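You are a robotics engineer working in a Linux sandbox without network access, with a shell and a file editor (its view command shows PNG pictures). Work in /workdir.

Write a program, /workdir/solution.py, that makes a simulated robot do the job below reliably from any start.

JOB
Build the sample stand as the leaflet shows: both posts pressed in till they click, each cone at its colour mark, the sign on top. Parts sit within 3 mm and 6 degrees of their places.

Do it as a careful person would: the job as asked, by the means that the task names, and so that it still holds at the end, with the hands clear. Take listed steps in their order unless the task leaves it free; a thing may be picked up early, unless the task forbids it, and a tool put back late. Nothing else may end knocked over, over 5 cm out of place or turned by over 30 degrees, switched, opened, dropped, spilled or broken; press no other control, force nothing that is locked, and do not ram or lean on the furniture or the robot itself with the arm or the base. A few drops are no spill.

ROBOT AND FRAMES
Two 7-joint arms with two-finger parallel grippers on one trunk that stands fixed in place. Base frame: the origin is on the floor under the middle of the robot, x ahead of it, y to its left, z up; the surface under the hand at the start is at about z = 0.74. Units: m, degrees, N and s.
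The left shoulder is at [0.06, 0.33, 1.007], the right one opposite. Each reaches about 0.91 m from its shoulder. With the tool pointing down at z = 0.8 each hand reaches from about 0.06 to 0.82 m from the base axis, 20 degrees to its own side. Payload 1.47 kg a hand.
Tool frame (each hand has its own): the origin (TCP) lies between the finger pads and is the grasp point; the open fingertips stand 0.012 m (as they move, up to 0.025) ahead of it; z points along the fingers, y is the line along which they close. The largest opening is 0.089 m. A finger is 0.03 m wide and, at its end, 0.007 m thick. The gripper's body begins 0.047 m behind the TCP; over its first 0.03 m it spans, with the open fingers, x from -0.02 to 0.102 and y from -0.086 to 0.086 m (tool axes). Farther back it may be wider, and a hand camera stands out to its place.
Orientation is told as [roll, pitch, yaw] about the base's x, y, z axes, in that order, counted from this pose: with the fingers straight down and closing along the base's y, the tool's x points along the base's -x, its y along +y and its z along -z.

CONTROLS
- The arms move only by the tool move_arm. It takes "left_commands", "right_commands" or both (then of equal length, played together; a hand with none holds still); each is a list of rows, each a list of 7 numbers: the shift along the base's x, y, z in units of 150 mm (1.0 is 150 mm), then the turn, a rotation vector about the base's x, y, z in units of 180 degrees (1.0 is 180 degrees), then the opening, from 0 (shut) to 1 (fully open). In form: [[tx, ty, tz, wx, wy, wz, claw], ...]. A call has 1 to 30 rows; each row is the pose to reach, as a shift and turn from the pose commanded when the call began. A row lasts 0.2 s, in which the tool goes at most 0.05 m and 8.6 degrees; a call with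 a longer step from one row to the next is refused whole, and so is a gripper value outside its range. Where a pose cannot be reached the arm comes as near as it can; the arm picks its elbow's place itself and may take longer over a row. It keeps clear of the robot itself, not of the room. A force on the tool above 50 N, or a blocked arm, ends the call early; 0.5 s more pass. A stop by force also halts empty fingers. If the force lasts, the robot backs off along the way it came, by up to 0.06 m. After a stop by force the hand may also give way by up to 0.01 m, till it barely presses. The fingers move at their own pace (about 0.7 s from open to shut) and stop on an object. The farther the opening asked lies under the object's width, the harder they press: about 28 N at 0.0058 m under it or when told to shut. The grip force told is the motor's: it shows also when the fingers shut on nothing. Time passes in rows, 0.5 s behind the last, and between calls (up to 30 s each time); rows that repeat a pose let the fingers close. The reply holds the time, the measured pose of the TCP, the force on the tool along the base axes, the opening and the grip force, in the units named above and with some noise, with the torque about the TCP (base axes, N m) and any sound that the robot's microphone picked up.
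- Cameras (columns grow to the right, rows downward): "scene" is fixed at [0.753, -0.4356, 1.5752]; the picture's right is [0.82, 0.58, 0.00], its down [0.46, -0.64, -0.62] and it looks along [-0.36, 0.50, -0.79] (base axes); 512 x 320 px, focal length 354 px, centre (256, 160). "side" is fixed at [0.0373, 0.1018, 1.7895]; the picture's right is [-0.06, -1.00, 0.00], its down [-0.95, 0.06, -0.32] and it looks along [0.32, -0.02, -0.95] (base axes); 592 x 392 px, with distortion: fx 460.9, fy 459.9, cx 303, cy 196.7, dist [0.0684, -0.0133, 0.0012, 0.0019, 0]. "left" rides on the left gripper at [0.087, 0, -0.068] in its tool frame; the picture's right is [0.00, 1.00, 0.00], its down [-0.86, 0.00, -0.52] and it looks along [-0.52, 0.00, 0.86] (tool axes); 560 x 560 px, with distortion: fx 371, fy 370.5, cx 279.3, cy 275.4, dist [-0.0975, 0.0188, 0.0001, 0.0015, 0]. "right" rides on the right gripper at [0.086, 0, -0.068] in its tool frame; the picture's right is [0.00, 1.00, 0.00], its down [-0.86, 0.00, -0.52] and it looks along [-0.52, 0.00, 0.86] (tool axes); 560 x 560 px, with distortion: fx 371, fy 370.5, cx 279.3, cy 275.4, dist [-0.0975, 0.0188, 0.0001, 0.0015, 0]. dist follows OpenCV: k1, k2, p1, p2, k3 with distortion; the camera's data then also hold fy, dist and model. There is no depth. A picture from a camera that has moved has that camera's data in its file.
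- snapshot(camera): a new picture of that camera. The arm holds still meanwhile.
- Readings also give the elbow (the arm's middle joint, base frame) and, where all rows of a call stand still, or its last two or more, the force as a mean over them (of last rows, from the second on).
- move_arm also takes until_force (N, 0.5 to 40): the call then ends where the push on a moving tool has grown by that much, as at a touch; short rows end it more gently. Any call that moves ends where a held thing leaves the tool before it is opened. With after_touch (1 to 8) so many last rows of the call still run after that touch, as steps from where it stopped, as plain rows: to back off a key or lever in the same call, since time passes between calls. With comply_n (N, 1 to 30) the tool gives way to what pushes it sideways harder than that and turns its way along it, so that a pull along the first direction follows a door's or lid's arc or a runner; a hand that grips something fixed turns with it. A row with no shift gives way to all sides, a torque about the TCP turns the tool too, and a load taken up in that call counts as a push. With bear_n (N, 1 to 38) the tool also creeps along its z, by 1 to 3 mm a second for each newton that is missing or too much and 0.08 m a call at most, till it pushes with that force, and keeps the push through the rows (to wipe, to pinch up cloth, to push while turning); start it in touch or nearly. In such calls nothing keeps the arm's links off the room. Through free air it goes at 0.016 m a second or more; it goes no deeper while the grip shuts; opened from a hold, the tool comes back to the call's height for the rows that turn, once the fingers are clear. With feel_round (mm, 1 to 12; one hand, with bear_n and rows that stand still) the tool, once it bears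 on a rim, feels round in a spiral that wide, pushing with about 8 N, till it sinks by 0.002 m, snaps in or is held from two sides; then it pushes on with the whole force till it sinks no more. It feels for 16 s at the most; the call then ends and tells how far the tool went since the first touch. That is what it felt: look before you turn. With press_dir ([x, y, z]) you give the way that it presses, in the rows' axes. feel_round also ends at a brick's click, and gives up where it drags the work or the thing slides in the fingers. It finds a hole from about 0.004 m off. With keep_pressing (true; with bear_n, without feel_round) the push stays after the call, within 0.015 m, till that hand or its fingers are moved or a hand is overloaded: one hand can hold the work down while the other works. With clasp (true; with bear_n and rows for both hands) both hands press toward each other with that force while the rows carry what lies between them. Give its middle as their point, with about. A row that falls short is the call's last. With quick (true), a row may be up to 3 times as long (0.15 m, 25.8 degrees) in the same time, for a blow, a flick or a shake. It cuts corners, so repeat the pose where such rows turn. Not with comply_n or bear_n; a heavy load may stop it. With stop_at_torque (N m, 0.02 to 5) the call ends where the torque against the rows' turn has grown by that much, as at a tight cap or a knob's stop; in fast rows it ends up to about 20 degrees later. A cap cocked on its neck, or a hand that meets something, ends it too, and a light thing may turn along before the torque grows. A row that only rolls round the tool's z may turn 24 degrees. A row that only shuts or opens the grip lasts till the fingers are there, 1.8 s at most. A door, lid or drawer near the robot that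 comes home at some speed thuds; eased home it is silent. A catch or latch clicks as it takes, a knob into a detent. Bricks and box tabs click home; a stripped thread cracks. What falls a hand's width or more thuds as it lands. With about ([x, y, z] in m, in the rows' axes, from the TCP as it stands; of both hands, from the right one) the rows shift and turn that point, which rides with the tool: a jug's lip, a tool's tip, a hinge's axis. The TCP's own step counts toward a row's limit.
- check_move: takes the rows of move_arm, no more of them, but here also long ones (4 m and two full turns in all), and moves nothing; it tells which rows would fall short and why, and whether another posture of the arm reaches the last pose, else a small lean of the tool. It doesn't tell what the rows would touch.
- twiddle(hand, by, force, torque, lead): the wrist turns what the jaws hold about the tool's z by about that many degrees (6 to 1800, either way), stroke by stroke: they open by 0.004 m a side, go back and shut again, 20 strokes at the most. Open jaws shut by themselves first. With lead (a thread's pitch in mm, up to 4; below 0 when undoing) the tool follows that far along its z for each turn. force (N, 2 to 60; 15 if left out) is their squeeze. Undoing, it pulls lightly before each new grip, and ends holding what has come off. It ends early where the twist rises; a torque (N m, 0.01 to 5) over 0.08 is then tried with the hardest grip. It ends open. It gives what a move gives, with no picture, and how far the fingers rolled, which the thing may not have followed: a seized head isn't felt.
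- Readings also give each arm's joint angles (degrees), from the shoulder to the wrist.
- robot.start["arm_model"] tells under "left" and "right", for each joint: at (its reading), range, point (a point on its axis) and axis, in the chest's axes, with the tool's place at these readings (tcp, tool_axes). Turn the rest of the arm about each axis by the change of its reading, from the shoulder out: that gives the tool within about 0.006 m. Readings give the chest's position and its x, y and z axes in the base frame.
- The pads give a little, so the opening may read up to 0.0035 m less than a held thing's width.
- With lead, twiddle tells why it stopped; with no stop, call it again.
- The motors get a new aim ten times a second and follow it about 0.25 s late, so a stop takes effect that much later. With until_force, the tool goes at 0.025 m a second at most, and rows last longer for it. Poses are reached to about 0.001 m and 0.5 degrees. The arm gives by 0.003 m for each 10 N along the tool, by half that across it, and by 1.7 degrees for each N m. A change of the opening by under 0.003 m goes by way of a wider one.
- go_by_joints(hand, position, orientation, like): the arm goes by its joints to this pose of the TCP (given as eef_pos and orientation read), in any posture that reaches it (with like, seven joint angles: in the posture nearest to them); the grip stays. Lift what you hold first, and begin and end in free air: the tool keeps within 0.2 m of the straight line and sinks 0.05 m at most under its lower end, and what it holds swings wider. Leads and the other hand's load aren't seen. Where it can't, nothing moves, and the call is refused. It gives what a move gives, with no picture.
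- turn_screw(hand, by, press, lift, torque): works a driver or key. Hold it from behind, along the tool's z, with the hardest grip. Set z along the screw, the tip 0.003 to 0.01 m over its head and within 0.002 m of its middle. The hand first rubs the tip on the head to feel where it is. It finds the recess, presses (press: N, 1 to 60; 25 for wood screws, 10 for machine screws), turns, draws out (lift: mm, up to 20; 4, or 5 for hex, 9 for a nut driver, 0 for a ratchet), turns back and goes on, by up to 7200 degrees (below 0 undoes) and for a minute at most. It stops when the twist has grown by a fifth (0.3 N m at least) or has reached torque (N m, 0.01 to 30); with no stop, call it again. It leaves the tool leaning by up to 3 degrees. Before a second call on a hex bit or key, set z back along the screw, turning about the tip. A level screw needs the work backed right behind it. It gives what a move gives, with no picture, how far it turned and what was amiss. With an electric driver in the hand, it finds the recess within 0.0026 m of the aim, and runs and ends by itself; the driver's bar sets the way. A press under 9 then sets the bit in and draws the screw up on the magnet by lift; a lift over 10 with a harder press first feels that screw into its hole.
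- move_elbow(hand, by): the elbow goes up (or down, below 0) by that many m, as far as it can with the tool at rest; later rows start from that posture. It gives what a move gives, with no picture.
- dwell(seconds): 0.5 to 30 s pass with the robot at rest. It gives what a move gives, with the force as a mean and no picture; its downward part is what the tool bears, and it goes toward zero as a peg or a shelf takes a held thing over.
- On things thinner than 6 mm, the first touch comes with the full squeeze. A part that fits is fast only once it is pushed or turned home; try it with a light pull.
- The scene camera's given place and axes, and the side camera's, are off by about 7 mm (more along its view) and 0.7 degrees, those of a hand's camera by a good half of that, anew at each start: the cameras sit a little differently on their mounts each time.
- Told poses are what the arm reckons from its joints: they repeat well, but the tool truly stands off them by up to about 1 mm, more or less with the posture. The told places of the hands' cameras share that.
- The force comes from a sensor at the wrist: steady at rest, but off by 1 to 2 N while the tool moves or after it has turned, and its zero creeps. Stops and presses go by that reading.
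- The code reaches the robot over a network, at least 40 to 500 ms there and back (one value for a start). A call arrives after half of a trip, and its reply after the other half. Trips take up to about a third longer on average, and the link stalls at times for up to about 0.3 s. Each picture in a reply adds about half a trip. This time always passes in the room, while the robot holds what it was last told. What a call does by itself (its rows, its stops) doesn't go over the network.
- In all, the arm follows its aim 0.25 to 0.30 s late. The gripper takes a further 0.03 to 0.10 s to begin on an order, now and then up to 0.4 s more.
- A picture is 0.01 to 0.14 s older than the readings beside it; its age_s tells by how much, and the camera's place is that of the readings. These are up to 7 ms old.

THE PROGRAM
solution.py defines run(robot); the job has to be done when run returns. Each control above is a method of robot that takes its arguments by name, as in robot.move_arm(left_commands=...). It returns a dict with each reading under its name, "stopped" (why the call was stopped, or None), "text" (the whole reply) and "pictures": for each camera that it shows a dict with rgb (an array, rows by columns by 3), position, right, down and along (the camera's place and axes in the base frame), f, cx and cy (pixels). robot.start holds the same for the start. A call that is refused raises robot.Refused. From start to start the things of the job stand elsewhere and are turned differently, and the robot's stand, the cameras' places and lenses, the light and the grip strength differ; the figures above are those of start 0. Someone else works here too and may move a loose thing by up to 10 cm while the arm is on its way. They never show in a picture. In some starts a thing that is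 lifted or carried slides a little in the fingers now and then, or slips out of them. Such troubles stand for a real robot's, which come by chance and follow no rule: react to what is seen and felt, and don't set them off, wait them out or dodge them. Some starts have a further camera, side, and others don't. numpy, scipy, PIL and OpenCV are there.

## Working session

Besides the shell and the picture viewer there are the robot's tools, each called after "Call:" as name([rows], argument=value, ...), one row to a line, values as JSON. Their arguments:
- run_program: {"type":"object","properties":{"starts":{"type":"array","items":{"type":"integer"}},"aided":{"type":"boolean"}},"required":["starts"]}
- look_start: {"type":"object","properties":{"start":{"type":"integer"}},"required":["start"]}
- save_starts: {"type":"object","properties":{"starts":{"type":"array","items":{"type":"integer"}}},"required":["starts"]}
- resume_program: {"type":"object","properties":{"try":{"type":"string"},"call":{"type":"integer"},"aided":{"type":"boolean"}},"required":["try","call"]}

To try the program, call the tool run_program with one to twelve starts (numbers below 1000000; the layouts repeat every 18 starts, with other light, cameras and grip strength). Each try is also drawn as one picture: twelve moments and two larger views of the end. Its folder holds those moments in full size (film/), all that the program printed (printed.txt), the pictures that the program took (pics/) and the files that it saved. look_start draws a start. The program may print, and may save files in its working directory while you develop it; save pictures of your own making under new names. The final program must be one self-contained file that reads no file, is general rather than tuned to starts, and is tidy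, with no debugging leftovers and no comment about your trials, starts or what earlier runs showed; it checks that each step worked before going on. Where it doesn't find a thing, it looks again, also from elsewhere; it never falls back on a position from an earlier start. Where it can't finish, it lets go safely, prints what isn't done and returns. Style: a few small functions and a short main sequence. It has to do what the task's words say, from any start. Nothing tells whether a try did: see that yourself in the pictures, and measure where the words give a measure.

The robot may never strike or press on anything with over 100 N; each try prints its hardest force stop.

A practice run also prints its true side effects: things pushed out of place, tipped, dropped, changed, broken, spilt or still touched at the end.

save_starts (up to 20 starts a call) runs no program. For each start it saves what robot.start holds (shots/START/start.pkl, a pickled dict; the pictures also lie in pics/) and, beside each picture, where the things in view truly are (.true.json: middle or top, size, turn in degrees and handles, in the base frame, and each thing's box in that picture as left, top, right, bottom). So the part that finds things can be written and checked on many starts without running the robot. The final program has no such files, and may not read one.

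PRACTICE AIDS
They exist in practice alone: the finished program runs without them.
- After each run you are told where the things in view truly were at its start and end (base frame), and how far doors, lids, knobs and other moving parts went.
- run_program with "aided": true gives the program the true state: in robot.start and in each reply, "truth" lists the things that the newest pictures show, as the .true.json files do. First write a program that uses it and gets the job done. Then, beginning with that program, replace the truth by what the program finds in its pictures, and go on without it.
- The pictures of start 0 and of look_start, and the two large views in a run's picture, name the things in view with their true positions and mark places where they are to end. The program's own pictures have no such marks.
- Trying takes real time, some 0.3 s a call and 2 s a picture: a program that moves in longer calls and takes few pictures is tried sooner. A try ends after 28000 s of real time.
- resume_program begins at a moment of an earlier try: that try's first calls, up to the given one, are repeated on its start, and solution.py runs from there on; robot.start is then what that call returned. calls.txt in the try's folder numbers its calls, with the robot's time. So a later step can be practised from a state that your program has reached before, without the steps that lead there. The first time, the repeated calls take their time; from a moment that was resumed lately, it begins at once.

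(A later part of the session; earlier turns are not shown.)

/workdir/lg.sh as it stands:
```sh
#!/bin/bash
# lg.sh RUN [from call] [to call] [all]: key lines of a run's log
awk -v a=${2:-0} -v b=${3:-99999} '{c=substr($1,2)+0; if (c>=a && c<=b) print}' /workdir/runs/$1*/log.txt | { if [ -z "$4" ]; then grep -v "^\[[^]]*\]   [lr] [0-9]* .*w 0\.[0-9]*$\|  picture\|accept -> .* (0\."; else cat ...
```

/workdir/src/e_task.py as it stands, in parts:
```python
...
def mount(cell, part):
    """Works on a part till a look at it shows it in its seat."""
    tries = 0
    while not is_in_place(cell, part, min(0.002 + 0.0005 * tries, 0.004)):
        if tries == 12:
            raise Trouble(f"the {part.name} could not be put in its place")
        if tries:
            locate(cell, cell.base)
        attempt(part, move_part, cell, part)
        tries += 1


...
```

View /workdir/v/a.png

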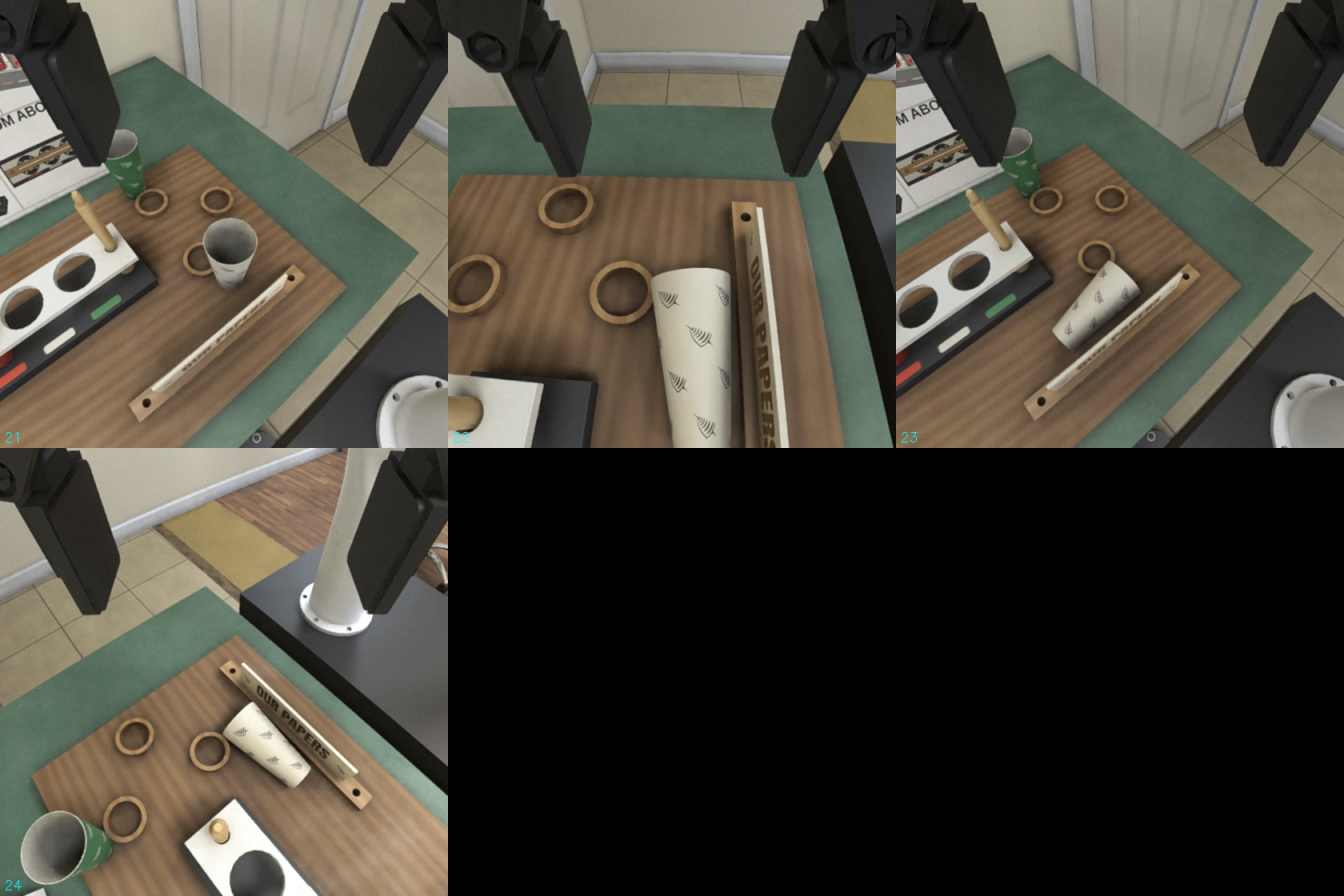

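```bash
cd /workdir && grep -n "accept -> cone [23]" runs/037_start45/log.txt | cut -c1-140 | head -20; echo; grep -n "accept -> cone [23]\|DROP\|MISS" runs/035_start45/log.txt | cut -c1-140 | head -30; cat runs/037_start45/printed.txt | head -40; sed -n 1,10p runs/037_start45/calls.txt
```

```text
152:[83 743s cpu65] accept -> cone 2 (0.3433,-0.2836,0.8032) tilt0.0 yaw2.6 of 0.87/1.0
167:[91 755s cpu67] accept -> cone 2 False of 0.12/1.0
173:[93 760s cpu67] accept -> cone 3 (0.5451,-0.2653,0.8031) tilt0.0 yaw-4.3 of 0.78/1.0
177:[93 760s cpu67] accept -> cone 2 False of 0.60/0.0
178:[93 760s cpu68] accept -> cone 2 False of 0.24/2.0 0.23/2.0 0.22/1.9 0.18/2.0 0.18/1.2
181:[93 760s cpu71] accept -> cone 2 (0.3305,-0.2259,0.7727) tilt83.7 yaw-84.5 of 0.92/2.0 0.68/0.7 0.49/1.8 0.44/2.0 0.43/1.9
189:[95 768s cpu71] accept -> cone 2 (0.3302,-0.2260,0.7728) tilt83.7 yaw-84.5 of 0.93/1.0
213:[109 797s cpu76] accept -> cone 3 (0.5443,-0.2654,0.8028) tilt0.0 yaw-4.3 of 0.79/1.0
219:[109 797s cpu76] accept -> cone 2 (0.3307,-0.2257,0.7727) tilt83.8 yaw-84.5 of 0.89/1.0
242:[122 824s cpu80] accept -> cone 3 (0.5445,-0.2656,0.8028) tilt0.0 yaw-4.3 of 0.79/1.0
248:[122 824s cpu80] accept -> cone 2 (0.3310,-0.2259,0.7731) tilt83.9 yaw-84.4 of 0.89/1.0
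271:[135 849s cpu85] accept -> cone 3 (0.5443,-0.2653,0.8026) tilt0.0 yaw-4.3 of 0.80/1.0
277:[135 849s cpu85] accept -> cone 2 (0.3307,-0.2256,0.7729) tilt83.9 yaw-84.3 of 0.88/1.0
295:[147 876s cpu88] accept -> cone 3 (0.5446,-0.2654,0.8027) tilt0.0 yaw-4.3 of 0.82/1.0
301:[147 876s cpu89] accept -> cone 2 (0.3276,-0.2287,0.7727) tilt84.2 yaw-93.7 of 0.88/0.9
319:[158 902s cpu91] accept -> cone 3 (0.5448,-0.2657,0.8027) tilt0.0 yaw-4.3 of 0.79/1.0
325:[158 902s cpu91] accept -> cone 2 (0.3430,-0.2402,0.7725) tilt84.3 yaw-93.2 of 0.93/1.0
348:[171 927s cpu94] accept -> cone 3 (0.5446,-0.2657,0.8026) tilt0.0 yaw-4.3 of 0.83/1.0
354:[171 927s cpu95] accept -> cone 2 (0.3427,-0.2401,0.7724) tilt84.2 yaw-93.2 of 0.93/1.0
417:[215 1014s cpu101] accept -> cone 3 (0.5493,-0.2663,0.8020) tilt0.0 yaw-2.3 of 0.84/0.7

66:[32 89s cpu28] accept -> cone 2 (0.3435,-0.2836,0.8033) tilt0.0 yaw2.6 of 0.91/4.0 0.78/3.1 0.38/3.1 0.32/3.1 0.28/2.0
69:[32 89s cpu28] accept -> cone 3 (0.5448,-0.2655,0.8030) tilt0.0 yaw-4.3 of 0.91/4.0 0.78/3.1 0.38/3.1 0.32/3.1 0.28/2.0
96:[47 133s cpu38] DROP post 1 0.54 (0.4623,-0.0555,0.8749) tilt0.1 yaw-14.7
111:[54 148s cpu39] accept -> cone 2 (0.3431,-0.2834,0.8033) tilt0.0 yaw2.6 of 0.93/1.0
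115:[54 148s cpu39] accept -> cone 3 (0.5443,-0.2654,0.8029) tilt0.0 yaw-4.3 of 0.83/1.0
127:[56 153s cpu39] accept -> cone 2 (0.3435,-0.2832,0.8032) tilt0.0 yaw2.6 of 0.86/1.0
131:[56 153s cpu39] accept -> cone 3 (0.5451,-0.2653,0.8030) tilt0.0 yaw-4.3 of 0.84/1.0
151:[58 186s cpu90] accept -> cone 3 (0.5452,-0.2656,0.8030) tilt0.0 yaw-4.3 of 0.84/0.8
216:[102 273s cpu96] accept -> cone 2 (0.3432,-0.2837,0.8032) tilt0.0 yaw2.6 of 0.95/1.0
220:[102 273s cpu96] accept -> cone 3 (0.5447,-0.2658,0.8029) tilt0.0 yaw-4.3 of 0.84/0.9
256:[121 304s cpu99] MISS [-2.39999372e-03 -5.49180784e-06  0.00000000e+00]
295:[142 336s cpu101] DROP hole plate 0.42 (0.2963,-0.0096,0.8767) tilt0.1 yaw90.1
309:[148 350s cpu102] accept -> cone 2 (0.3429,-0.2835,0.8030) tilt0.0 yaw2.6 of 0.91/1.0
321:[150 355s cpu102] accept -> cone 2 (0.3433,-0.2835,0.8030) tilt0.0 yaw2.6 of 0.92/1.0
334:[152 362s cpu106] accept -> cone 2 (0.3438,-0.2835,0.8031) tilt0.0 yaw2.6 of 0.88/0.6
377:[178 414s cpu110] accept -> cone 2 (0.3433,-0.2839,0.8032) tilt0.0 yaw2.6 of 0.93/0.7
381:[178 414s cpu110] accept -> cone 3 (0.5444,-0.2656,0.8028) tilt0.0 yaw-4.3 of 0.76/0.7
391:[180 418s cpu110] accept -> cone 3 (0.5449,-0.2654,0.8029) tilt0.0 yaw-4.3 of 0.80/0.8
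433:[211 479s cpu116] DROP cone 1 0.83 (0.4399,-0.0156,0.9241) tilt12.4 yaw-36.0
448:[218 495s cpu116] accept -> cone 3 (0.5469,-0.2644,0.8031) tilt0.0 yaw-4.3 of 0.80/0.6
cone 1: the fingers met something on their way
cone 1: the fingers met something on their way
cone 2: it is no longer where it was
cone 2: the fingers met something on their way
cone 2: the fingers met something on their way
cone 2: the fingers met something on their way
cone 2: the fingers met something on their way
The stand is built.
calls 279 pictures 74 clock 1122.2 cpu 110
1 2.4 s go_by_joints
2 4.9 s go_by_joints
3 7.4 s move_arm
4 12.1 s move_arm
5 12.3 s snapshot
6 18.1 s move_arm
7 18.3 s snapshot
8 23.1 s move_arm
9 23.3 s snapshot
10 27.4 s move_arm
```

View /workdir/runs/037_start45/film.png

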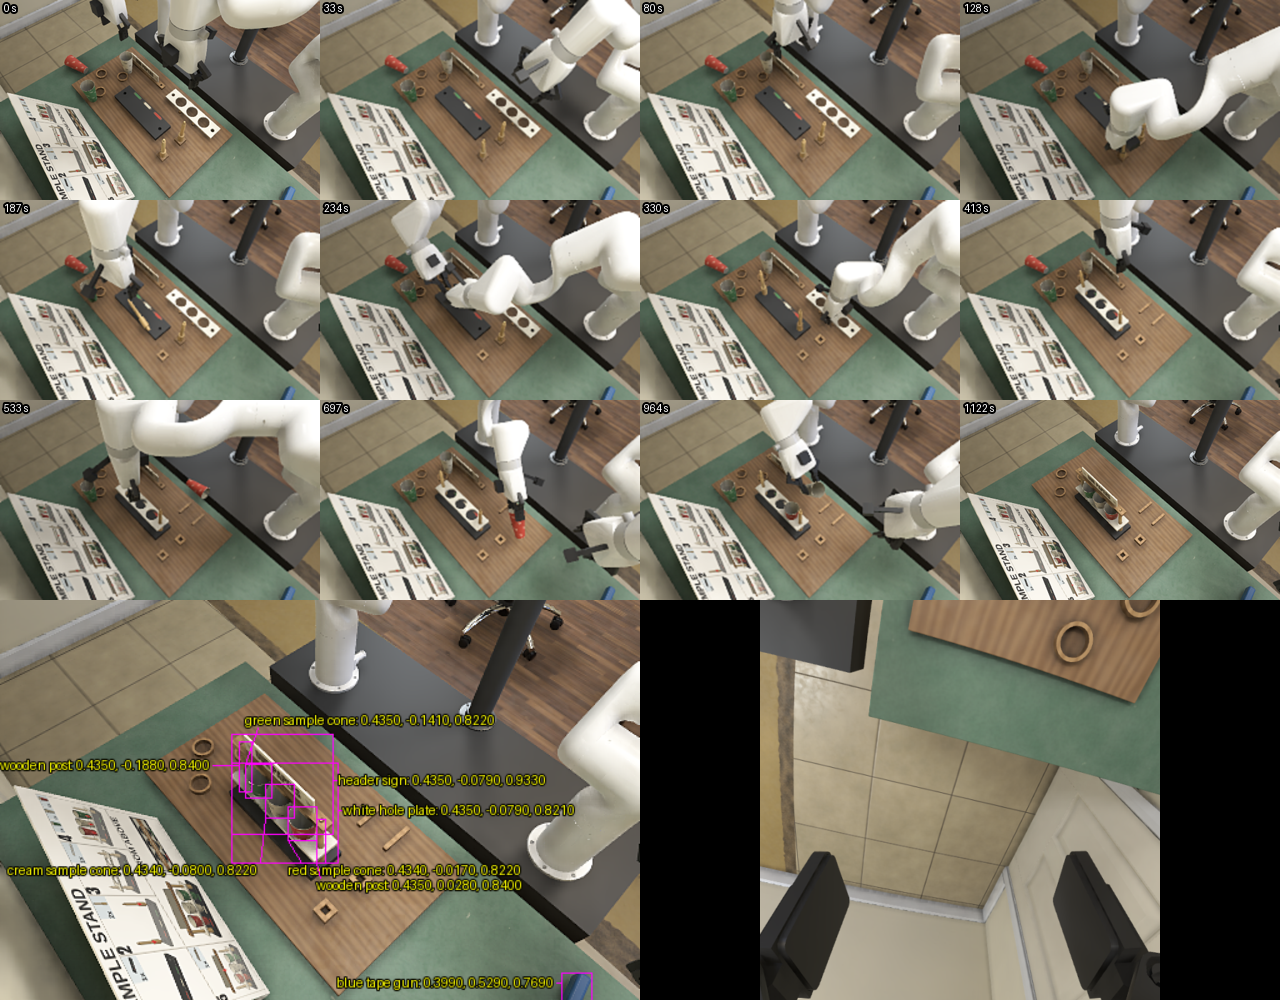

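```bash
cd /workdir && sed -i 's/if tries == 12:/if tries == 16:/' src/e_task.py && cp -r src src_038 && ./mk.sh drop.py
```

```text
1420 solution.py
```

Call:
run_program(starts=[46,47,48,49,50,51,52,53,54,55,56,57])

```text
start 46: the program ran to its end; ended at 767 s after 344 calls; force stops 0; side effects: none; picture: runs/038_start46/film.png
truly, at the start (base frame, m): white hole plate middle [0.29, 0.11, 0.768], turned -90.0 degrees; red sample cone middle [0.477, -0.328, 0.802], turned 6.0 degrees; cream sample cone middle [0.365, -0.256, 0.802], turned 95.0 degrees; green sample cone middle [0.563, -0.263, 0.802], turned 35.0 degrees; header sign middle [0.29, -0.18, 0.778], turned -90.0 degrees; wooden post middle [0.405, 0.16, 0.835], turned -90.0 degrees; wooden post middle [0.495, 0.16, 0.835], turned -90.0 degrees; slate stand base middle [0.435, -0.03, 0.762], turned -90.0 degrees; sample kit board middle [0.405, -0.03, 0.754], turned -90.0 degrees; stand leaflet middle [0.731, -0.081, 0.873], turned -85.0 degrees
truly, at the end (base frame, m): white hole plate middle [0.436, -0.031, 0.821], turned -90.0 degrees; red sample cone middle [0.435, 0.031, 0.822], turned -103.0 degrees; cream sample cone middle [0.435, -0.03, 0.822], turned 132.0 degrees; green sample cone middle [0.436, -0.092, 0.822], turned 32.0 degrees; header sign middle [0.435, -0.03, 0.933], turned -90.0 degrees; wooden post middle [0.435, 0.078, 0.84], turned -105.0 degrees; wooden post middle [0.435, -0.138, 0.84], turned -123.0 degrees; blue tape gun middle [0.399, 0.579, 0.769], turned 10.0 degrees; address label middle [0.58, 0.715, 0.815], turned -90.0 degrees
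hole plate: it slipped out of the fingers
DROP hole plate 0.9; hole plate: it slipped out of the fingers
DROP cone 1 0.51; cone 1: it slipped out of the fingers
The stand is built.
calls 344 pictures 95 clock 766.8 cpu 128

start 47: the program ran to its end; ended at 1028 s after 472 calls; force stops 0; side effects: none; picture: runs/038_start47/film.png
truly, at the start (base frame, m): white hole plate middle [0.29, 0.11, 0.768], turned -90.0 degrees; red sample cone middle [0.471, -0.332, 0.802], turned -54.0 degrees; cream sample cone middle [0.385, -0.22, 0.802], turned -90.0 degrees; green sample cone middle [0.568, -0.25, 0.802], turned 80.0 degrees; header sign middle [0.311, -0.161, 0.778], turned -91.0 degrees; wooden post middle [0.405, 0.16, 0.835], turned -90.0 degrees; wooden post middle [0.495, 0.16, 0.835], turned -90.0 degrees; slate stand base middle [0.435, -0.03, 0.762], turned -90.0 degrees; sample kit board middle [0.405, -0.03, 0.754], turned -90.0 degrees; stand leaflet middle [0.754, -0.015, 0.873], turned -93.0 degrees
truly, at the end (base frame, m): white hole plate middle [0.435, -0.03, 0.821], turned -90.0 degrees; red sample cone middle [0.435, 0.033, 0.822], turned -164.0 degrees; cream sample cone middle [0.435, -0.03, 0.822], turned 95.0 degrees; green sample cone middle [0.438, -0.092, 0.823], turned -165.0 degrees; header sign middle [0.435, -0.031, 0.933], turned 90.0 degrees; wooden post middle [0.435, 0.078, 0.84], turned -105.0 degrees; wooden post middle [0.435, -0.138, 0.84], turned -166.0 degrees; blue tape gun middle [0.399, 0.579, 0.769], turned 10.0 degrees; address label middle [0.58, 0.715, 0.815], turned -90.0 degrees
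DROP post 1 0.93; post 1: it slipped out of the fingers
post 1: it caught on its way in
cone 1: it is no longer where it was
DROP cone 1 0.52; cone 1: it slipped out of the fingers
DROP cone 2 0.52; cone 2: it slipped out of the fingers
DROP cone 3 0.97; cone 3: it slipped out of the fingers
DROP sign 0.96; sign: it slipped out of the fingers
sign: the fingers met something on their way
The stand is built.
calls 472 pictures 122 clock 1028.0 cpu 444

start 48: the program ran to its end; ended at 781 s after 370 calls; force stops 0; side effects: none; picture: runs/038_start48/film.png
truly, at the start (base frame, m): white hole plate middle [0.29, 0.06, 0.768], turned -90.0 degrees; red sample cone middle [0.426, -0.409, 0.79], turned 103.0 degrees; cream sample cone middle [0.346, -0.284, 0.802], turned -169.0 degrees; green sample cone middle [0.511, -0.345, 0.802], turned -132.0 degrees; header sign middle [0.29, -0.23, 0.778], turned -90.0 degrees; wooden post middle [0.405, 0.11, 0.835], turned -90.0 degrees; wooden post middle [0.495, 0.11, 0.835], turned -90.0 degrees; slate stand base middle [0.435, -0.08, 0.762], turned -90.0 degrees; stand leaflet middle [0.718, -0.197, 0.873], turned -82.0 degrees; sample kit board middle [0.405, -0.08, 0.754], turned -90.0 degrees
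truly, at the end (base frame, m): white hole plate middle [0.435, -0.081, 0.821], turned -90.0 degrees; red sample cone middle [0.435, -0.019, 0.822], turned 164.0 degrees; cream sample cone middle [0.435, -0.079, 0.822], turned -148.0 degrees; green sample cone middle [0.436, -0.142, 0.822], turned -119.0 degrees; header sign middle [0.435, -0.079, 0.933], turned -90.0 degrees; wooden post middle [0.435, 0.028, 0.84], turned -92.0 degrees; wooden post middle [0.435, -0.188, 0.84], turned -116.0 degrees; blue tape gun middle [0.399, 0.529, 0.769], turned 10.0 degrees; address label middle [0.58, 0.665, 0.815], turned -90.0 degrees
DROP cone 1 0.81; cone 1: it slipped out of the fingers
cone 2: it is no longer where it was
DROP cone 2 0.66; cone 2: it slipped out of the fingers
cone 2: the fingers met something on their way
DROP sign 0.57; sign: it slipped out of the fingers
The stand is built.
calls 370 pictures 103 clock 781.0 cpu 135

start 49: the program ran to its end; ended at 1226 s after 487 calls; force stops 0; side effects: none; picture: runs/038_start49/film.png
truly, at the start (base frame, m): white hole plate middle [0.34, 0.11, 0.768], turned -90.0 degrees; red sample cone middle [0.478, -0.376, 0.79], turned 76.0 degrees; cream sample cone middle [0.398, -0.28, 0.802], turned -104.0 degrees; green sample cone middle [0.616, -0.253, 0.802], turned -45.0 degrees; header sign middle [0.34, -0.18, 0.778], turned -90.0 degrees; wooden post middle [0.455, 0.16, 0.835], turned -90.0 degrees; wooden post middle [0.545, 0.16, 0.835], turned -90.0 degrees; slate stand base middle [0.485, -0.03, 0.762], turned -90.0 degrees; sample kit board middle [0.455, -0.03, 0.754], turned -90.0 degrees
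truly, at the end (base frame, m): white hole plate middle [0.485, -0.029, 0.821], turned -90.0 degrees; red sample cone middle [0.483, 0.033, 0.822], turned -105.0 degrees; cream sample cone middle [0.484, -0.028, 0.822], turned -75.0 degrees; green sample cone middle [0.484, -0.092, 0.822], turned -52.0 degrees; header sign middle [0.486, -0.029, 0.933], turned -90.0 degrees; wooden post middle [0.485, 0.078, 0.84], turned 111.0 degrees; wooden post middle [0.485, -0.138, 0.84], turned 114.0 degrees; blue tape gun middle [0.449, 0.579, 0.769], turned 10.0 degrees
DROP post 1 0.59; post 1: it slipped out of the fingers
DROP post 2 0.57; post 2: it slipped out of the fingers
MISS post 2; DROP hole plate 0.58; hole plate: it slipped out of the fingers
hole plate: the fingers met something on their way
hole plate: it slipped out of the fingers
hole plate: the fingers met something on their way
DROP cone 1 0.51; cone 1: it slipped out of the fingers
DROP cone 3 0.99; cone 3: it slipped out of the fingers
DROP sign 0.99; sign: it slipped out of the fingers
MISS sign; The stand is built.
calls 487 pictures 134 clock 1225.7 cpu 1048

start 50: the program ran to its end; ended at 920 s after 426 calls; force stops 0; side effects: none; picture: runs/038_start50/film.png
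truly, at the start (base frame, m): white hole plate middle [0.29, 0.16, 0.768], turned -90.0 degrees; red sample cone middle [0.486, -0.366, 0.761], turned 121.0 degrees; cream sample cone middle [0.385, -0.17, 0.802], turned -90.0 degrees; green sample cone middle [0.57, -0.216, 0.802], turned -10.0 degrees; header sign middle [0.29, -0.13, 0.778], turned -90.0 degrees; wooden post middle [0.405, 0.21, 0.835], turned -90.0 degrees; wooden post middle [0.495, 0.21, 0.835], turned -90.0 degrees; slate stand base middle [0.435, 0.02, 0.762], turned -90.0 degrees; sample kit board middle [0.405, 0.02, 0.754], turned -90.0 degrees; stand leaflet middle [0.758, 0.088, 0.873], turned -87.0 degrees
truly, at the end (base frame, m): white hole plate middle [0.435, 0.019, 0.821], turned -90.0 degrees; red sample cone middle [0.435, 0.081, 0.822], turned 93.0 degrees; cream sample cone middle [0.434, 0.02, 0.822], turned -74.0 degrees; green sample cone middle [0.435, -0.043, 0.822], turned -8.0 degrees; header sign middle [0.435, 0.02, 0.933], turned 90.0 degrees; wooden post middle [0.435, -0.088, 0.84], turned 115.0 degrees; wooden post middle [0.435, 0.128, 0.84], turned -123.0 degrees; blue tape gun middle [0.399, 0.629, 0.769], turned 10.0 degrees
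DROP post 1 0.4; post 1: it slipped out of the fingers
DROP post 2 0.98; post 2: it slipped out of the fingers
DROP hole plate 0.35; hole plate: it slipped out of the fingers
DROP cone 2 0.25; cone 2: it slipped out of the fingers
DROP sign 0.91; sign: it slipped out of the fingers
The stand is built.
calls 426 pictures 115 clock 919.9 cpu 346

start 51: the program ran to its end; ended at 946 s after 410 calls; force stops 0; side effects: none; picture: runs/038_start51/film.png
truly, at the start (base frame, m): white hole plate middle [0.29, 0.16, 0.768], turned -90.0 degrees; red sample cone middle [0.445, -0.245, 0.802], turned -90.0 degrees; cream sample cone middle [0.385, -0.17, 0.802], turned -90.0 degrees; green sample cone middle [0.568, -0.169, 0.802], turned -55.0 degrees; header sign middle [0.29, -0.13, 0.778], turned -90.0 degrees; wooden post middle [0.405, 0.21, 0.835], turned -90.0 degrees; wooden post middle [0.495, 0.21, 0.835], turned -90.0 degrees; slate stand base middle [0.435, 0.02, 0.762], turned -90.0 degrees; sample kit board middle [0.405, 0.02, 0.754], turned -90.0 degrees
truly, at the end (base frame, m): white hole plate middle [0.434, 0.021, 0.821], turned -90.0 degrees; red sample cone middle [0.434, 0.083, 0.822], turned 91.0 degrees; cream sample cone middle [0.434, 0.021, 0.822], turned -132.0 degrees; green sample cone middle [0.435, -0.042, 0.822], turned -59.0 degrees; header sign middle [0.435, 0.021, 0.933], turned -90.0 degrees; wooden post middle [0.435, 0.129, 0.84], turned -93.0 degrees; wooden post middle [0.434, -0.087, 0.84], turned -65.0 degrees; blue tape gun middle [0.399, 0.629, 0.769], turned 10.0 degrees
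DROP post 1 0.8; post 1: it slipped out of the fingers
DROP post 2 0.61; post 2: it slipped out of the fingers
DROP hole plate 0.64; hole plate: it slipped out of the fingers
MISS hole plate; DROP cone 2 0.32; cone 2: it slipped out of the fingers
DROP sign 0.53; sign: it slipped out of the fingers
The stand is built.
calls 410 pictures 111 clock 945.8 cpu 505

start 52: the program ran to its end; ended at 590 s after 304 calls; force stops 0; side effects: none; picture: runs/038_start52/film.png
truly, at the start (base frame, m): white hole plate middle [0.29, 0.16, 0.768], turned -90.0 degrees; red sample cone middle [0.471, -0.322, 0.79], turned 57.0 degrees; cream sample cone middle [0.385, -0.17, 0.802], turned -90.0 degrees; green sample cone middle [0.644, -0.108, 0.761], turned 108.0 degrees; header sign middle [0.29, -0.13, 0.778], turned -90.0 degrees; wooden post middle [0.405, 0.21, 0.835], turned -90.0 degrees; wooden post middle [0.495, 0.21, 0.835], turned -90.0 degrees; slate stand base middle [0.435, 0.02, 0.762], turned -90.0 degrees; sample kit board middle [0.405, 0.02, 0.754], turned -90.0 degrees; stand leaflet middle [0.71, 0.131, 0.873], turned -87.0 degrees
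truly, at the end (base frame, m): white hole plate middle [0.435, 0.02, 0.821], turned -90.0 degrees; red sample cone middle [0.435, 0.08, 0.822], turned -90.0 degrees; cream sample cone middle [0.434, 0.021, 0.822], turned -82.0 degrees; green sample cone middle [0.435, -0.043, 0.822], turned -124.0 degrees; header sign middle [0.435, 0.02, 0.933], turned -90.0 degrees; wooden post middle [0.435, 0.128, 0.84], turned -94.0 degrees; wooden post middle [0.435, -0.088, 0.84], turned -123.0 degrees; blue tape gun middle [0.399, 0.629, 0.769], turned 10.0 degrees
DROP hole plate 0.3; hole plate: it slipped out of the fingers
cone 3: the fingers met something on their way
DROP cone 2 0.31; cone 2: it slipped out of the fingers
The stand is built.
calls 304 pictures 86 clock 589.6 cpu 105

start 53: the program ran to its end; ended at 637 s after 319 calls; force stops 0; side effects: none; picture: runs/038_start53/film.png
truly, at the start (base frame, m): white hole plate middle [0.29, 0.16, 0.768], turned -90.0 degrees; red sample cone middle [0.465, -0.358, 0.761], turned -4.0 degrees; cream sample cone middle [0.443, -0.17, 0.802], turned -152.0 degrees; green sample cone middle [0.593, -0.208, 0.79], turned 94.0 degrees; header sign middle [0.29, -0.13, 0.778], turned -90.0 degrees; wooden post middle [0.405, 0.21, 0.835], turned -90.0 degrees; wooden post middle [0.495, 0.21, 0.835], turned -90.0 degrees; slate stand base middle [0.435, 0.02, 0.762], turned -90.0 degrees; sample kit board middle [0.405, 0.02, 0.754], turned -90.0 degrees
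truly, at the end (base frame, m): white hole plate middle [0.436, 0.02, 0.821], turned -90.0 degrees; red sample cone middle [0.435, 0.082, 0.822], turned -44.0 degrees; cream sample cone middle [0.435, 0.02, 0.822], turned -83.0 degrees; green sample cone middle [0.434, -0.041, 0.822], turned 88.0 degrees; header sign middle [0.434, 0.021, 0.933], turned -90.0 degrees; wooden post middle [0.435, 0.128, 0.84], turned -95.0 degrees; wooden post middle [0.435, -0.088, 0.84], turned -137.0 degrees; blue tape gun middle [0.399, 0.629, 0.769], turned 10.0 degrees
MISS post 2; DROP hole plate 0.88; hole plate: it slipped out of the fingers
DROP cone 2 0.27; cone 2: it slipped out of the fingers
DROP sign 0.72; sign: it slipped out of the fingers
The stand is built.
calls 319 pictures 89 clock 636.9 cpu 164

start 54: the program ran to its end; ended at 646 s after 324 calls; force stops 0; side effects: none; picture: runs/038_start54/film.png
truly, at the start (base frame, m): white hole plate middle [0.29, 0.26, 0.768], turned -90.0 degrees; red sample cone middle [0.444, -0.27, 0.761], turned -160.0 degrees; cream sample cone middle [0.415, -0.102, 0.802], turned 120.0 degrees; green sample cone middle [0.599, -0.086, 0.79], turned -110.0 degrees; header sign middle [0.279, -0.019, 0.778], turned 71.0 degrees; wooden post middle [0.405, 0.31, 0.835], turned -90.0 degrees; wooden post middle [0.495, 0.31, 0.835], turned -90.0 degrees; stand leaflet middle [0.724, 0.243, 0.873], turned -85.0 degrees; slate stand base middle [0.435, 0.12, 0.762], turned -90.0 degrees; sample kit board middle [0.405, 0.12, 0.754], turned -90.0 degrees; blue tape gun middle [0.399, 0.729, 0.769], turned 10.0 degrees
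truly, at the end (base frame, m): white hole plate middle [0.436, 0.121, 0.821], turned -90.0 degrees; red sample cone middle [0.436, 0.182, 0.822], turned -24.0 degrees; cream sample cone middle [0.435, 0.12, 0.822], turned 74.0 degrees; green sample cone middle [0.435, 0.059, 0.822], turned -141.0 degrees; header sign middle [0.436, 0.121, 0.933], turned 90.0 degrees; wooden post middle [0.435, 0.012, 0.84], turned -134.0 degrees; wooden post middle [0.435, 0.228, 0.84], turned -103.0 degrees; blue tape gun middle [0.399, 0.729, 0.769], turned 10.0 degrees
MISS post 1; DROP hole plate 0.77; hole plate: it slipped out of the fingers
DROP cone 1 0.73; cone 1: it slipped out of the fingers
cone 1: it is no longer where it was
The stand is built.
calls 324 pictures 91 clock 645.9 cpu 165

start 55: the program ran to its end; ended at 1101 s after 441 calls; force stops 0; side effects: none; picture: runs/038_start55/film.png
truly, at the start (base frame, m): white hole plate middle [0.29, 0.11, 0.768], turned -90.0 degrees; red sample cone middle [0.469, -0.361, 0.79], turned -24.0 degrees; cream sample cone middle [0.406, -0.26, 0.802], turned 36.0 degrees; green sample cone middle [0.557, -0.242, 0.802], turned -5.0 degrees; header sign middle [0.29, -0.18, 0.778], turned -90.0 degrees; wooden post middle [0.405, 0.16, 0.835], turned -90.0 degrees; wooden post middle [0.495, 0.16, 0.835], turned -90.0 degrees; slate stand base middle [0.435, -0.03, 0.762], turned -90.0 degrees; sample kit board middle [0.405, -0.03, 0.754], turned -90.0 degrees; stand leaflet middle [0.727, 0.079, 0.873], turned -85.0 degrees
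truly, at the end (base frame, m): white hole plate middle [0.435, -0.031, 0.821], turned -90.0 degrees; red sample cone middle [0.435, 0.031, 0.822], turned -129.0 degrees; cream sample cone middle [0.434, -0.03, 0.822], turned 53.0 degrees; green sample cone middle [0.435, -0.092, 0.822], turned 79.0 degrees; header sign middle [0.435, -0.031, 0.933], turned -90.0 degrees; wooden post middle [0.435, -0.138, 0.84], turned -125.0 degrees; wooden post middle [0.435, 0.078, 0.84], turned 102.0 degrees; blue tape gun middle [0.399, 0.579, 0.769], turned 10.0 degrees
MISS post 1; DROP post 2 0.62; post 2: it slipped out of the fingers
DROP cone 1 0.55; cone 1: it slipped out of the fingers
cone 1: the fingers met something on their way
DROP cone 3 0.47; cone 3: it slipped out of the fingers
DROP sign 0.46; sign: it slipped out of the fingers
The stand is built.
calls 441 pictures 117 clock 1100.9 cpu 598

start 56: the program ran to its end; ended at 1093 s after 529 calls; force stops 0; side effects: none; picture: runs/038_start56/film.png
truly, at the start (base frame, m): white hole plate middle [0.39, 0.26, 0.768], turned -90.0 degrees; red sample cone middle [0.54, -0.242, 0.79], turned 45.0 degrees; cream sample cone middle [0.468, -0.141, 0.802], turned -38.0 degrees; green sample cone middle [0.588, -0.12, 0.802], turned -153.0 degrees; header sign middle [0.39, -0.03, 0.778], turned -90.0 degrees; wooden post middle [0.505, 0.31, 0.835], turned -90.0 degrees; wooden post middle [0.595, 0.31, 0.835], turned -90.0 degrees; slate stand base middle [0.535, 0.12, 0.762], turned -90.0 degrees; sample kit board middle [0.505, 0.12, 0.754], turned -90.0 degrees
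truly, at the end (base frame, m): white hole plate middle [0.535, 0.119, 0.821], turned -90.0 degrees; red sample cone middle [0.534, 0.182, 0.822], turned 15.0 degrees; cream sample cone middle [0.534, 0.119, 0.822], turned 136.0 degrees; green sample cone middle [0.535, 0.057, 0.822], turned -170.0 degrees; header sign middle [0.535, 0.119, 0.933], turned -90.0 degrees; wooden post middle [0.535, 0.012, 0.84], turned -130.0 degrees; wooden post middle [0.535, 0.228, 0.84], turned -102.0 degrees
MISS post 1; DROP hole plate 0.49; hole plate: it slipped out of the fingers
hole plate: the fingers met something on their way
DROP cone 1 0.59; cone 1: it slipped out of the fingers
cone 1: the fingers met something on their way
cone 1: the fingers met something on their way
cone 1: the fingers met something on their way
cone 1: the fingers met something on their way
cone 1: the fingers met something on their way
cone 1: the fingers met something on their way
DROP cone 2 0.91; cone 2: it slipped out of the fingers
DROP sign 0.63; sign: it slipped out of the fingers
The stand is built.
calls 529 pictures 142 clock 1093.0 cpu 191

start 57: the program ran to its end; ended at 933 s after 465 calls; force stops 0; side effects: none; picture: runs/038_start57/film.png
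truly, at the start (base frame, m): white hole plate middle [0.29, 0.21, 0.768], turned -90.0 degrees; red sample cone middle [0.473, -0.148, 0.802], turned 12.0 degrees; cream sample cone middle [0.385, -0.12, 0.802], turned -90.0 degrees; green sample cone middle [0.649, -0.121, 0.761], turned 93.0 degrees; header sign middle [0.309, -0.096, 0.778], turned 100.0 degrees; wooden post middle [0.405, 0.26, 0.835], turned -90.0 degrees; wooden post middle [0.495, 0.26, 0.835], turned -90.0 degrees; slate stand base middle [0.435, 0.07, 0.762], turned -90.0 degrees; sample kit board middle [0.405, 0.07, 0.754], turned -90.0 degrees; stand leaflet middle [0.74, 0.155, 0.873], turned -86.0 degrees
truly, at the end (base frame, m): white hole plate middle [0.435, 0.069, 0.821], turned -90.0 degrees; red sample cone middle [0.434, 0.131, 0.822], turned -108.0 degrees; cream sample cone middle [0.435, 0.071, 0.822], turned -77.0 degrees; green sample cone middle [0.434, 0.008, 0.822], turned -43.0 degrees; header sign middle [0.435, 0.069, 0.933], turned -90.0 degrees; wooden post middle [0.435, 0.178, 0.84], turned -92.0 degrees; wooden post middle [0.435, -0.038, 0.84], turned -117.0 degrees; blue tape gun middle [0.399, 0.679, 0.769], turned 10.0 degrees
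DROP post 2 0.46; post 2: it slipped out of the fingers
DROP hole plate 0.71; hole plate: it slipped out of the fingers
DROP cone 3 0.86; cone 3: it slipped out of the fingers
DROP cone 1 0.27; cone 1: it slipped out of the fingers
cone 1: it slipped out of the fingers
DROP sign 0.92; sign: it slipped out of the fingers
The stand is built.
calls 465 pictures 125 clock 933.4 cpu 157
```

```bash
cd /workdir && grep -n "mount ====" runs/038_start47/log.txt | cut -c1-100; grep -n "cone 3\|is_centred\|is_seated" runs/038_start47/log.txt | tail -40 | cut -c1-170
```

```text
72:[32 90s cpu34] mount =========== post 1
258:[123 306s cpu173] mount =========== post 2
303:[148 346s cpu178] mount =========== hole plate
356:[174 395s cpu182] mount =========== cone 1
566:[261 577s cpu209] mount =========== cone 2
703:[332 749s cpu291] mount =========== cone 3
770:[374 833s cpu298] mount =========== cone 1
782:[376 836s cpu299] mount =========== cone 2
796:[378 839s cpu300] mount =========== cone 3
808:[380 842s cpu300] mount =========== sign
422:[189 425s cpu187] is_seated -> False [311.9  74.1 -18.6]
460:[212 469s cpu191] accept -> cone 3 False of 0.07/0.8
486:[216 483s cpu197] accept -> cone 3 False of 0.15/1.0
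487:[216 483s cpu198] accept -> cone 3 False of 0.28/1.4 0.22/1.8 0.22/1.9 0.20/2.0 0.20/1.3
490:[216 483s cpu201] accept -> cone 3 (0.6326,-0.2612,0.7614) tilt84.9 yaw-3.9 of 0.84/1.9 0.81/1.9 0.36/1.1 0.36/2.0 0.34/1.0
495:[216 483s cpu201] is_seated -> False [103.2 136.2 -50.9]
558:[261 577s cpu209] accept -> cone 3 (0.6317,-0.2627,0.7616) tilt84.9 yaw-3.8 of 0.78/0.6
563:[261 577s cpu209] is_seated -> True [-0.1  0.2  0. ]
565:[261 577s cpu209] is_centred -> True
574:[265 587s cpu210] accept -> cone 3 (0.6327,-0.2616,0.7617) tilt84.9 yaw-3.6 of 0.88/1.0
581:[265 587s cpu210] is_seated -> False [189.2 -48.6 -20.5]
634:[287 654s cpu282] is_seated -> False [195.4  -9.3 -46.6]
700:[332 749s cpu291] is_seated -> True [ 0.4  1.1 -0.3]
702:[332 749s cpu291] is_centred -> True
703:[332 749s cpu291] mount =========== cone 3
711:[336 760s cpu291] accept -> cone 3 (0.6332,-0.2606,0.7616) tilt84.9 yaw-3.6 of 0.88/1.0
712:[336 760s cpu291] is_seated -> False [168.2 198.9 -61.5]
749:[367 814s cpu298] DROP cone 3 0.97 (0.4342,-0.0925,0.8961) tilt0.0 yaw90.0
766:[374 833s cpu298] accept -> cone 3 (0.4359,-0.0920,0.8226) tilt0.0 yaw-94.0 of 0.77/0.7
767:[374 833s cpu298] is_seated -> True [-0.5  1.7 -0.5]
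769:[374 833s cpu298] is_centred -> True
779:[376 836s cpu299] is_seated -> True [-0.5  0.4 -0. ]
781:[376 836s cpu299] is_centred -> True
793:[378 839s cpu299] is_seated -> True [ 0.3  0.5 -0.1]
795:[378 839s cpu300] is_centred -> True
796:[378 839s cpu300] mount =========== cone 3
804:[380 842s cpu300] accept -> cone 3 (0.4352,-0.0919,0.8232) tilt0.0 yaw-90.0 of 0.74/0.7
805:[380 842s cpu300] is_seated -> True [-0.6  0.9  0.2]
807:[380 842s cpu300] is_centred -> True
815:[384 852s cpu301] is_seated -> False [ 130.3 -124.2 -155.3]
855:[406 917s cpu437] is_seated -> False [   3.6 -122.  -174.8]
879:[420 942s cpu438] is_seated -> False [   3.9 -121.9 -174.9]
940:[465 1016s cpu443] is_seated -> True [ 0.6  0.2 -0.4]
947:[467 1018s cpu443] is_seated -> True [-0.   0.5  0. ]
949:[467 1018s cpu443] is_centred -> True
956:[469 1020s cpu443] is_seated -> True [0.5 0.8 0. ]
958:[469 1020s cpu444] is_centred -> True
964:[471 1022s cpu444] accept -> cone 3 (0.4350,-0.0925,0.8230) tilt0.0 yaw-90.0 of 0.77/0.5
965:[471 1022s cpu444] is_seated -> True [0.3 0.8 0.1]
967:[471 1022s cpu444] is_centred -> True
```

View /workdir/runs/038_start47/film.png

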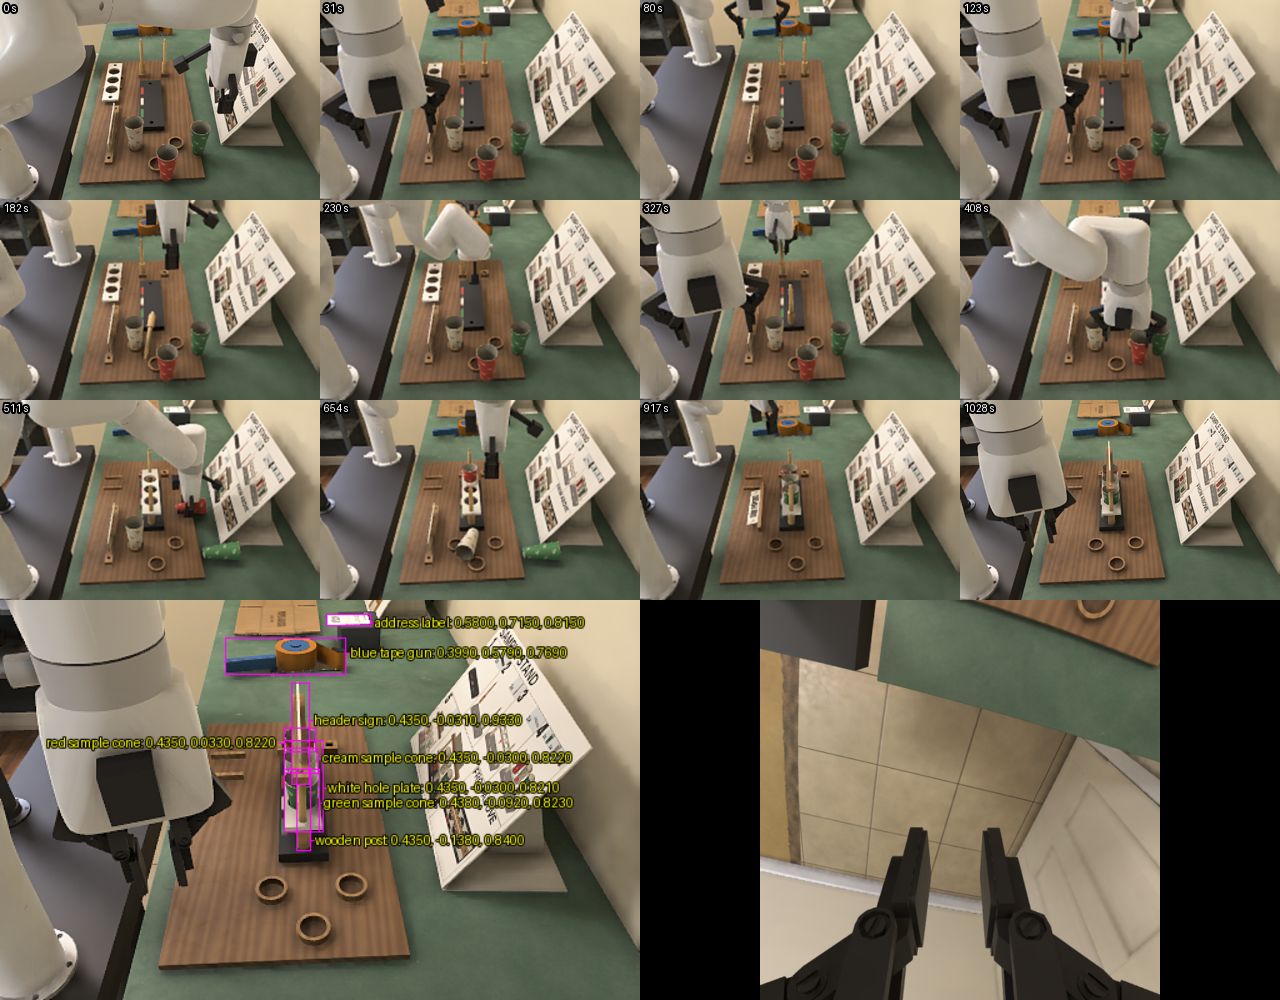

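```bash
cd /workdir && cat dv.py; W=170 ./lg.sh 038_start47 366 381 all | grep -v "SIGN\|sign"; W=170 ./lg.sh 038_start47 469 473 all
```

```text
import glob,json,pickle,sys,time,os
exec(''.join(open(f).read() for f in sorted(glob.glob('/workdir/src/[a-y]_*.py'))))
R0=np.diag([-1.,1,-1])
def toolpose(r,h):
    T=np.eye(4); T[:3,:3]=Rotation.from_euler('xyz',r[h+'_orientation'],degrees=True).as_matrix()@R0; T[:3,3]=r[h+'_eef_pos']; return T
NOM=pose((0.0865,0,-0.0677),(-24.39,-24.39,87.58))
def newmount(m): return m if m[0,3]>0.05 else NOM@m
def loadp(path,mount=np.eye(4)):
    r=pickle.load(open(path,'rb')); h,p=list(r['pictures'].items())[0]; q=r['readings']
    P=Picture(p,toolpose(q,h),q[h+'_opening'],newmount(mount)); P.raw=p['rgb']; P.truth=r.get('truth'); return P
def loads(s,h,mount=np.eye(4)):
    r=pickle.load(open(f'/workdir/shots/{s}/start.pkl','rb')); p=r['pictures'][h]
    P=Picture(p,toolpose(r,h),r[h+'_opening'],newmount(mount)); P.raw=p['rgb']; th={}
    for f in glob.glob(f'/workdir/shots/{s}/pics/*.true.json'):
        for t in json.load(open(f))['things']: th[(t['name'],tuple(t['centre']))]=t
    P.truth=list(th.values()); return P
def draw(P,items,k=1,flip=True,col=(0,255,255),label=''):
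    im=cv2.resize(np.ascontiguousarray(P.raw[...,::-1]),None,fx=k,fy=k,interpolation=cv2.INTER_CUBIC)
    for sh,T in items:
        i,px,n=P.outline(sh,T,150*k); ok=P.shows(apply(T,sh.points[i]))
        for u,o in zip(px,ok):
            if abs(u).max()<2000: cv2.circle(im,tuple(int(v) for v in ((u+0.5)*k-0.5)*16),10*(1+(k>1)),col if o else (255,0,0),-1,cv2.LINE_AA,4)
    im=im[::-1,::-1].copy() if flip else im
    cv2.putText(im,label,(5,im.shape[0]-8),0,0.55,(255,255,0),1)
    return im
def sheet(ims,n=3,path='/workdir/v/a.png',s=1):
    ims=list(ims)
    while len(ims)%n: ims.append(ims[0]*0)
    im=np.vstack([np.hstack(ims[i:i+n]) for i in range(0,len(ims),n)])
    cv2.imwrite(path,cv2.resize(im,None,fx=s,fy=s,interpolation=cv2.INTER_AREA))
def rec(run,mount=None):
    out={}
    for r in pickle.load(open(glob.glob(f'/workdir/runs/{run}*/rec.pkl')[0],'rb')):
        d=dict(r['data']); d['rgb']=cv2.imdecode(d['png'],1)
        P=Picture(d,r['tool'],r['opening'],newmount(r['mount'] if mount is None else mount)); P.raw=d['rgb']; P.r=r; P.n=r['n']; out[r['n']]=P
    return out
def fm(T): return f"({T[0,3]:.4f},{T[1,3]:.4f},{T[2,3]:.4f}) tilt{norm(lean_of(T[:3,2])):.1f} yaw{np.degrees(np.arctan2(T[1,0],T[0,0])):.2f}"
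def shape_of(name): return {'base':BASE,'leaf':LEAFLET,'post':POST,'hole':PLATE,'cone':CONE,'sign':SIGN}[name[:4]]
def show(P,extra=(),k=1):
    items=[(shape_of(n),T) for n,T,_ in P.r['known'] if T is not None]
    return draw(P,list(extra) or items,k,label=str(P.n))
[366]   picture 93
[366] track_held -> CONE (0.3499,0.1204,0.9323) tilt41.8 yaw64.4 share 0.83 views 0.8 moved(tool) [-0.  -0.1  0. ] [0.  0.1 0. ]
[367] DROP cone 3 0.97 (0.4342,-0.0925,0.8961) yaw90.0
[368]   l 16  [0.4347, -0.0919, 0.9409] [0.1, 0.2, -89.9] F [0.1, -0.2, 0.0] w 0.0 heard: thud
[369]   l 1  [0.4347, -0.0919, 0.9409] [0.2, 0.2, -89.9] F [0.3, -0.2, -0.1] w 0.0
[370]   l 1  [0.4347, -0.0919, 0.9409] [0.1, 0.2, -89.9] F [0.1, -0.4, -0.2] w 0.0573
[370] travel TROUBLE it slipped out of the fingers
[370] fit_in TROUBLE it slipped out of the fingers
[371]   l 20  [0.4027, -0.0931, 0.9984] [-0.4, 0.0, 128.5] F [0.2, 0.0, -0.1] w 0.0573
[372]   l 20  [0.3751, -0.0934, 1.0504] [0.0, -0.3, 1.6] F [-0.3, -0.7, 0.0] w 0.0573
[373]   l 1  [0.3751, -0.0933, 1.0504] [0.0, -0.3, 1.6] F [-0.1, -0.3, 0.2] w 0.0888
[374]   picture 94
[374] track -> BASE_WITH_PLATE (0.4341,-0.0307,0.7630) yaw-90.0 share 0.76 views 0.9
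[374] accept -> base (0.4342,-0.0305,0.7631) yaw-90.0 of 0.76/0.9
[374] track -> CONE (0.4359,-0.0920,0.8226) tilt0.2 yaw-94.0 share 0.77 views 0.7
[374] accept -> cone 3 (0.4359,-0.0920,0.8226) yaw-94.0 of 0.77/0.7
[374] is_seated -> True [-0.5  1.7 -0.5]
[374] track -> BASE_WITH_PLATE (0.4341,-0.0307,0.7630) yaw-90.0 share 0.79 views 0.8
[374] is_centred -> True
[374] mount =========== cone 1
[375]   l 8  [0.3752, 0.0196, 1.0494] [0.3, -0.1, 11.2] F [-0.1, -0.6, 0.0] w 0.0888
[376]   picture 95
[376] track -> BASE_WITH_PLATE (0.4342,-0.0304,0.7630) yaw-89.9 share 0.81 views 0.8
[376] accept -> base (0.4342,-0.0305,0.7631) yaw-90.0 of 0.81/0.8
[376] track -> CONE (0.4346,0.0320,0.8230) yaw-90.0 share 0.80 views 0.7
[376] accept -> cone 1 (0.4346,0.0320,0.8230) yaw-90.0 of 0.80/0.7
[376] is_seated -> True [-0.5  0.4 -0. ]
[376] track -> BASE_WITH_PLATE (0.4342,-0.0304,0.7629) yaw-89.9 share 0.81 views 0.8
[376] is_centred -> True
[376] mount =========== cone 2
[377]   l 6  [0.3743, -0.0369, 1.0505] [-0.3, 0.3, 6.1] F [-0.4, -0.5, 0.0] w 0.0888
[378]   picture 96
[378] track -> BASE_WITH_PLATE (0.4342,-0.0306,0.7630) yaw-90.0 share 0.82 views 0.8
[378] accept -> base (0.4342,-0.0305,0.7631) yaw-90.0 of 0.82/0.8
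[378] track -> CONE (0.4347,-0.0308,0.8230) yaw-90.0 share 0.79 views 0.7
[378] accept -> cone 2 (0.4347,-0.0308,0.8230) yaw-90.0 of 0.79/0.7
[378] is_seated -> True [ 0.3  0.5 -0.1]
[378] track -> BASE_WITH_PLATE (0.4342,-0.0306,0.7630) yaw-90.0 share 0.81 views 0.8
[378] is_centred -> True
[378] mount =========== cone 3
[379]   l 6  [0.3744, -0.0948, 1.0503] [0.2, 0.0, 1.8] F [-0.5, -0.2, 0.0] w 0.0888
[380]   picture 97
[380] track -> CONE (0.4352,-0.0919,0.8232) yaw-90.0 share 0.74 views 0.7
[380] accept -> cone 3 (0.4352,-0.0919,0.8232) yaw-90.0 of 0.74/0.7
[380] is_seated -> True [-0.6  0.9  0.2]
[380] track -> BASE_WITH_PLATE (0.4344,-0.0306,0.7630) yaw-90.0 share 0.80 views 0.8
[380] is_centred -> True
[381]   l 21  [0.3207, 0.471, 1.0797] [0.0, 0.0, 75.0] F [0.1, -0.2, 0.4] w 0.0888
[469]   picture 121
[469] track -> CONE (0.4349,-0.0307,0.8230) yaw-90.0 share 0.81 views 0.5
[469] accept -> cone 2 (0.4349,-0.0307,0.8230) yaw-90.0 of 0.81/0.5
[469] is_seated -> True [0.5 0.8 0. ]
[469] track -> BASE_WITH_PLATE (0.4344,-0.0305,0.7629) yaw-90.0 share 0.83 views 0.7
[469] is_centred -> True
[470]   l 6  [0.3738, -0.094, 1.0496] [0.2, 0.1, 1.4] F [-0.3, -0.5, 0.2] w 0.0888
[471]   picture 122
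[471] track -> CONE (0.4350,-0.0925,0.8230) yaw-90.0 share 0.77 views 0.5
[471] accept -> cone 3 (0.4350,-0.0925,0.8230) yaw-90.0 of 0.77/0.5
[471] is_seated -> True [0.3 0.8 0.1]
[471] track -> BASE_WITH_PLATE (0.4342,-0.0305,0.7628) yaw-90.0 share 0.82 views 0.7
[471] is_centred -> True
[472]   l 21  [0.3198, 0.47, 1.0803] [0.0, -0.2, 74.9] F [0.1, -0.1, 0.4] w 0.0888
```

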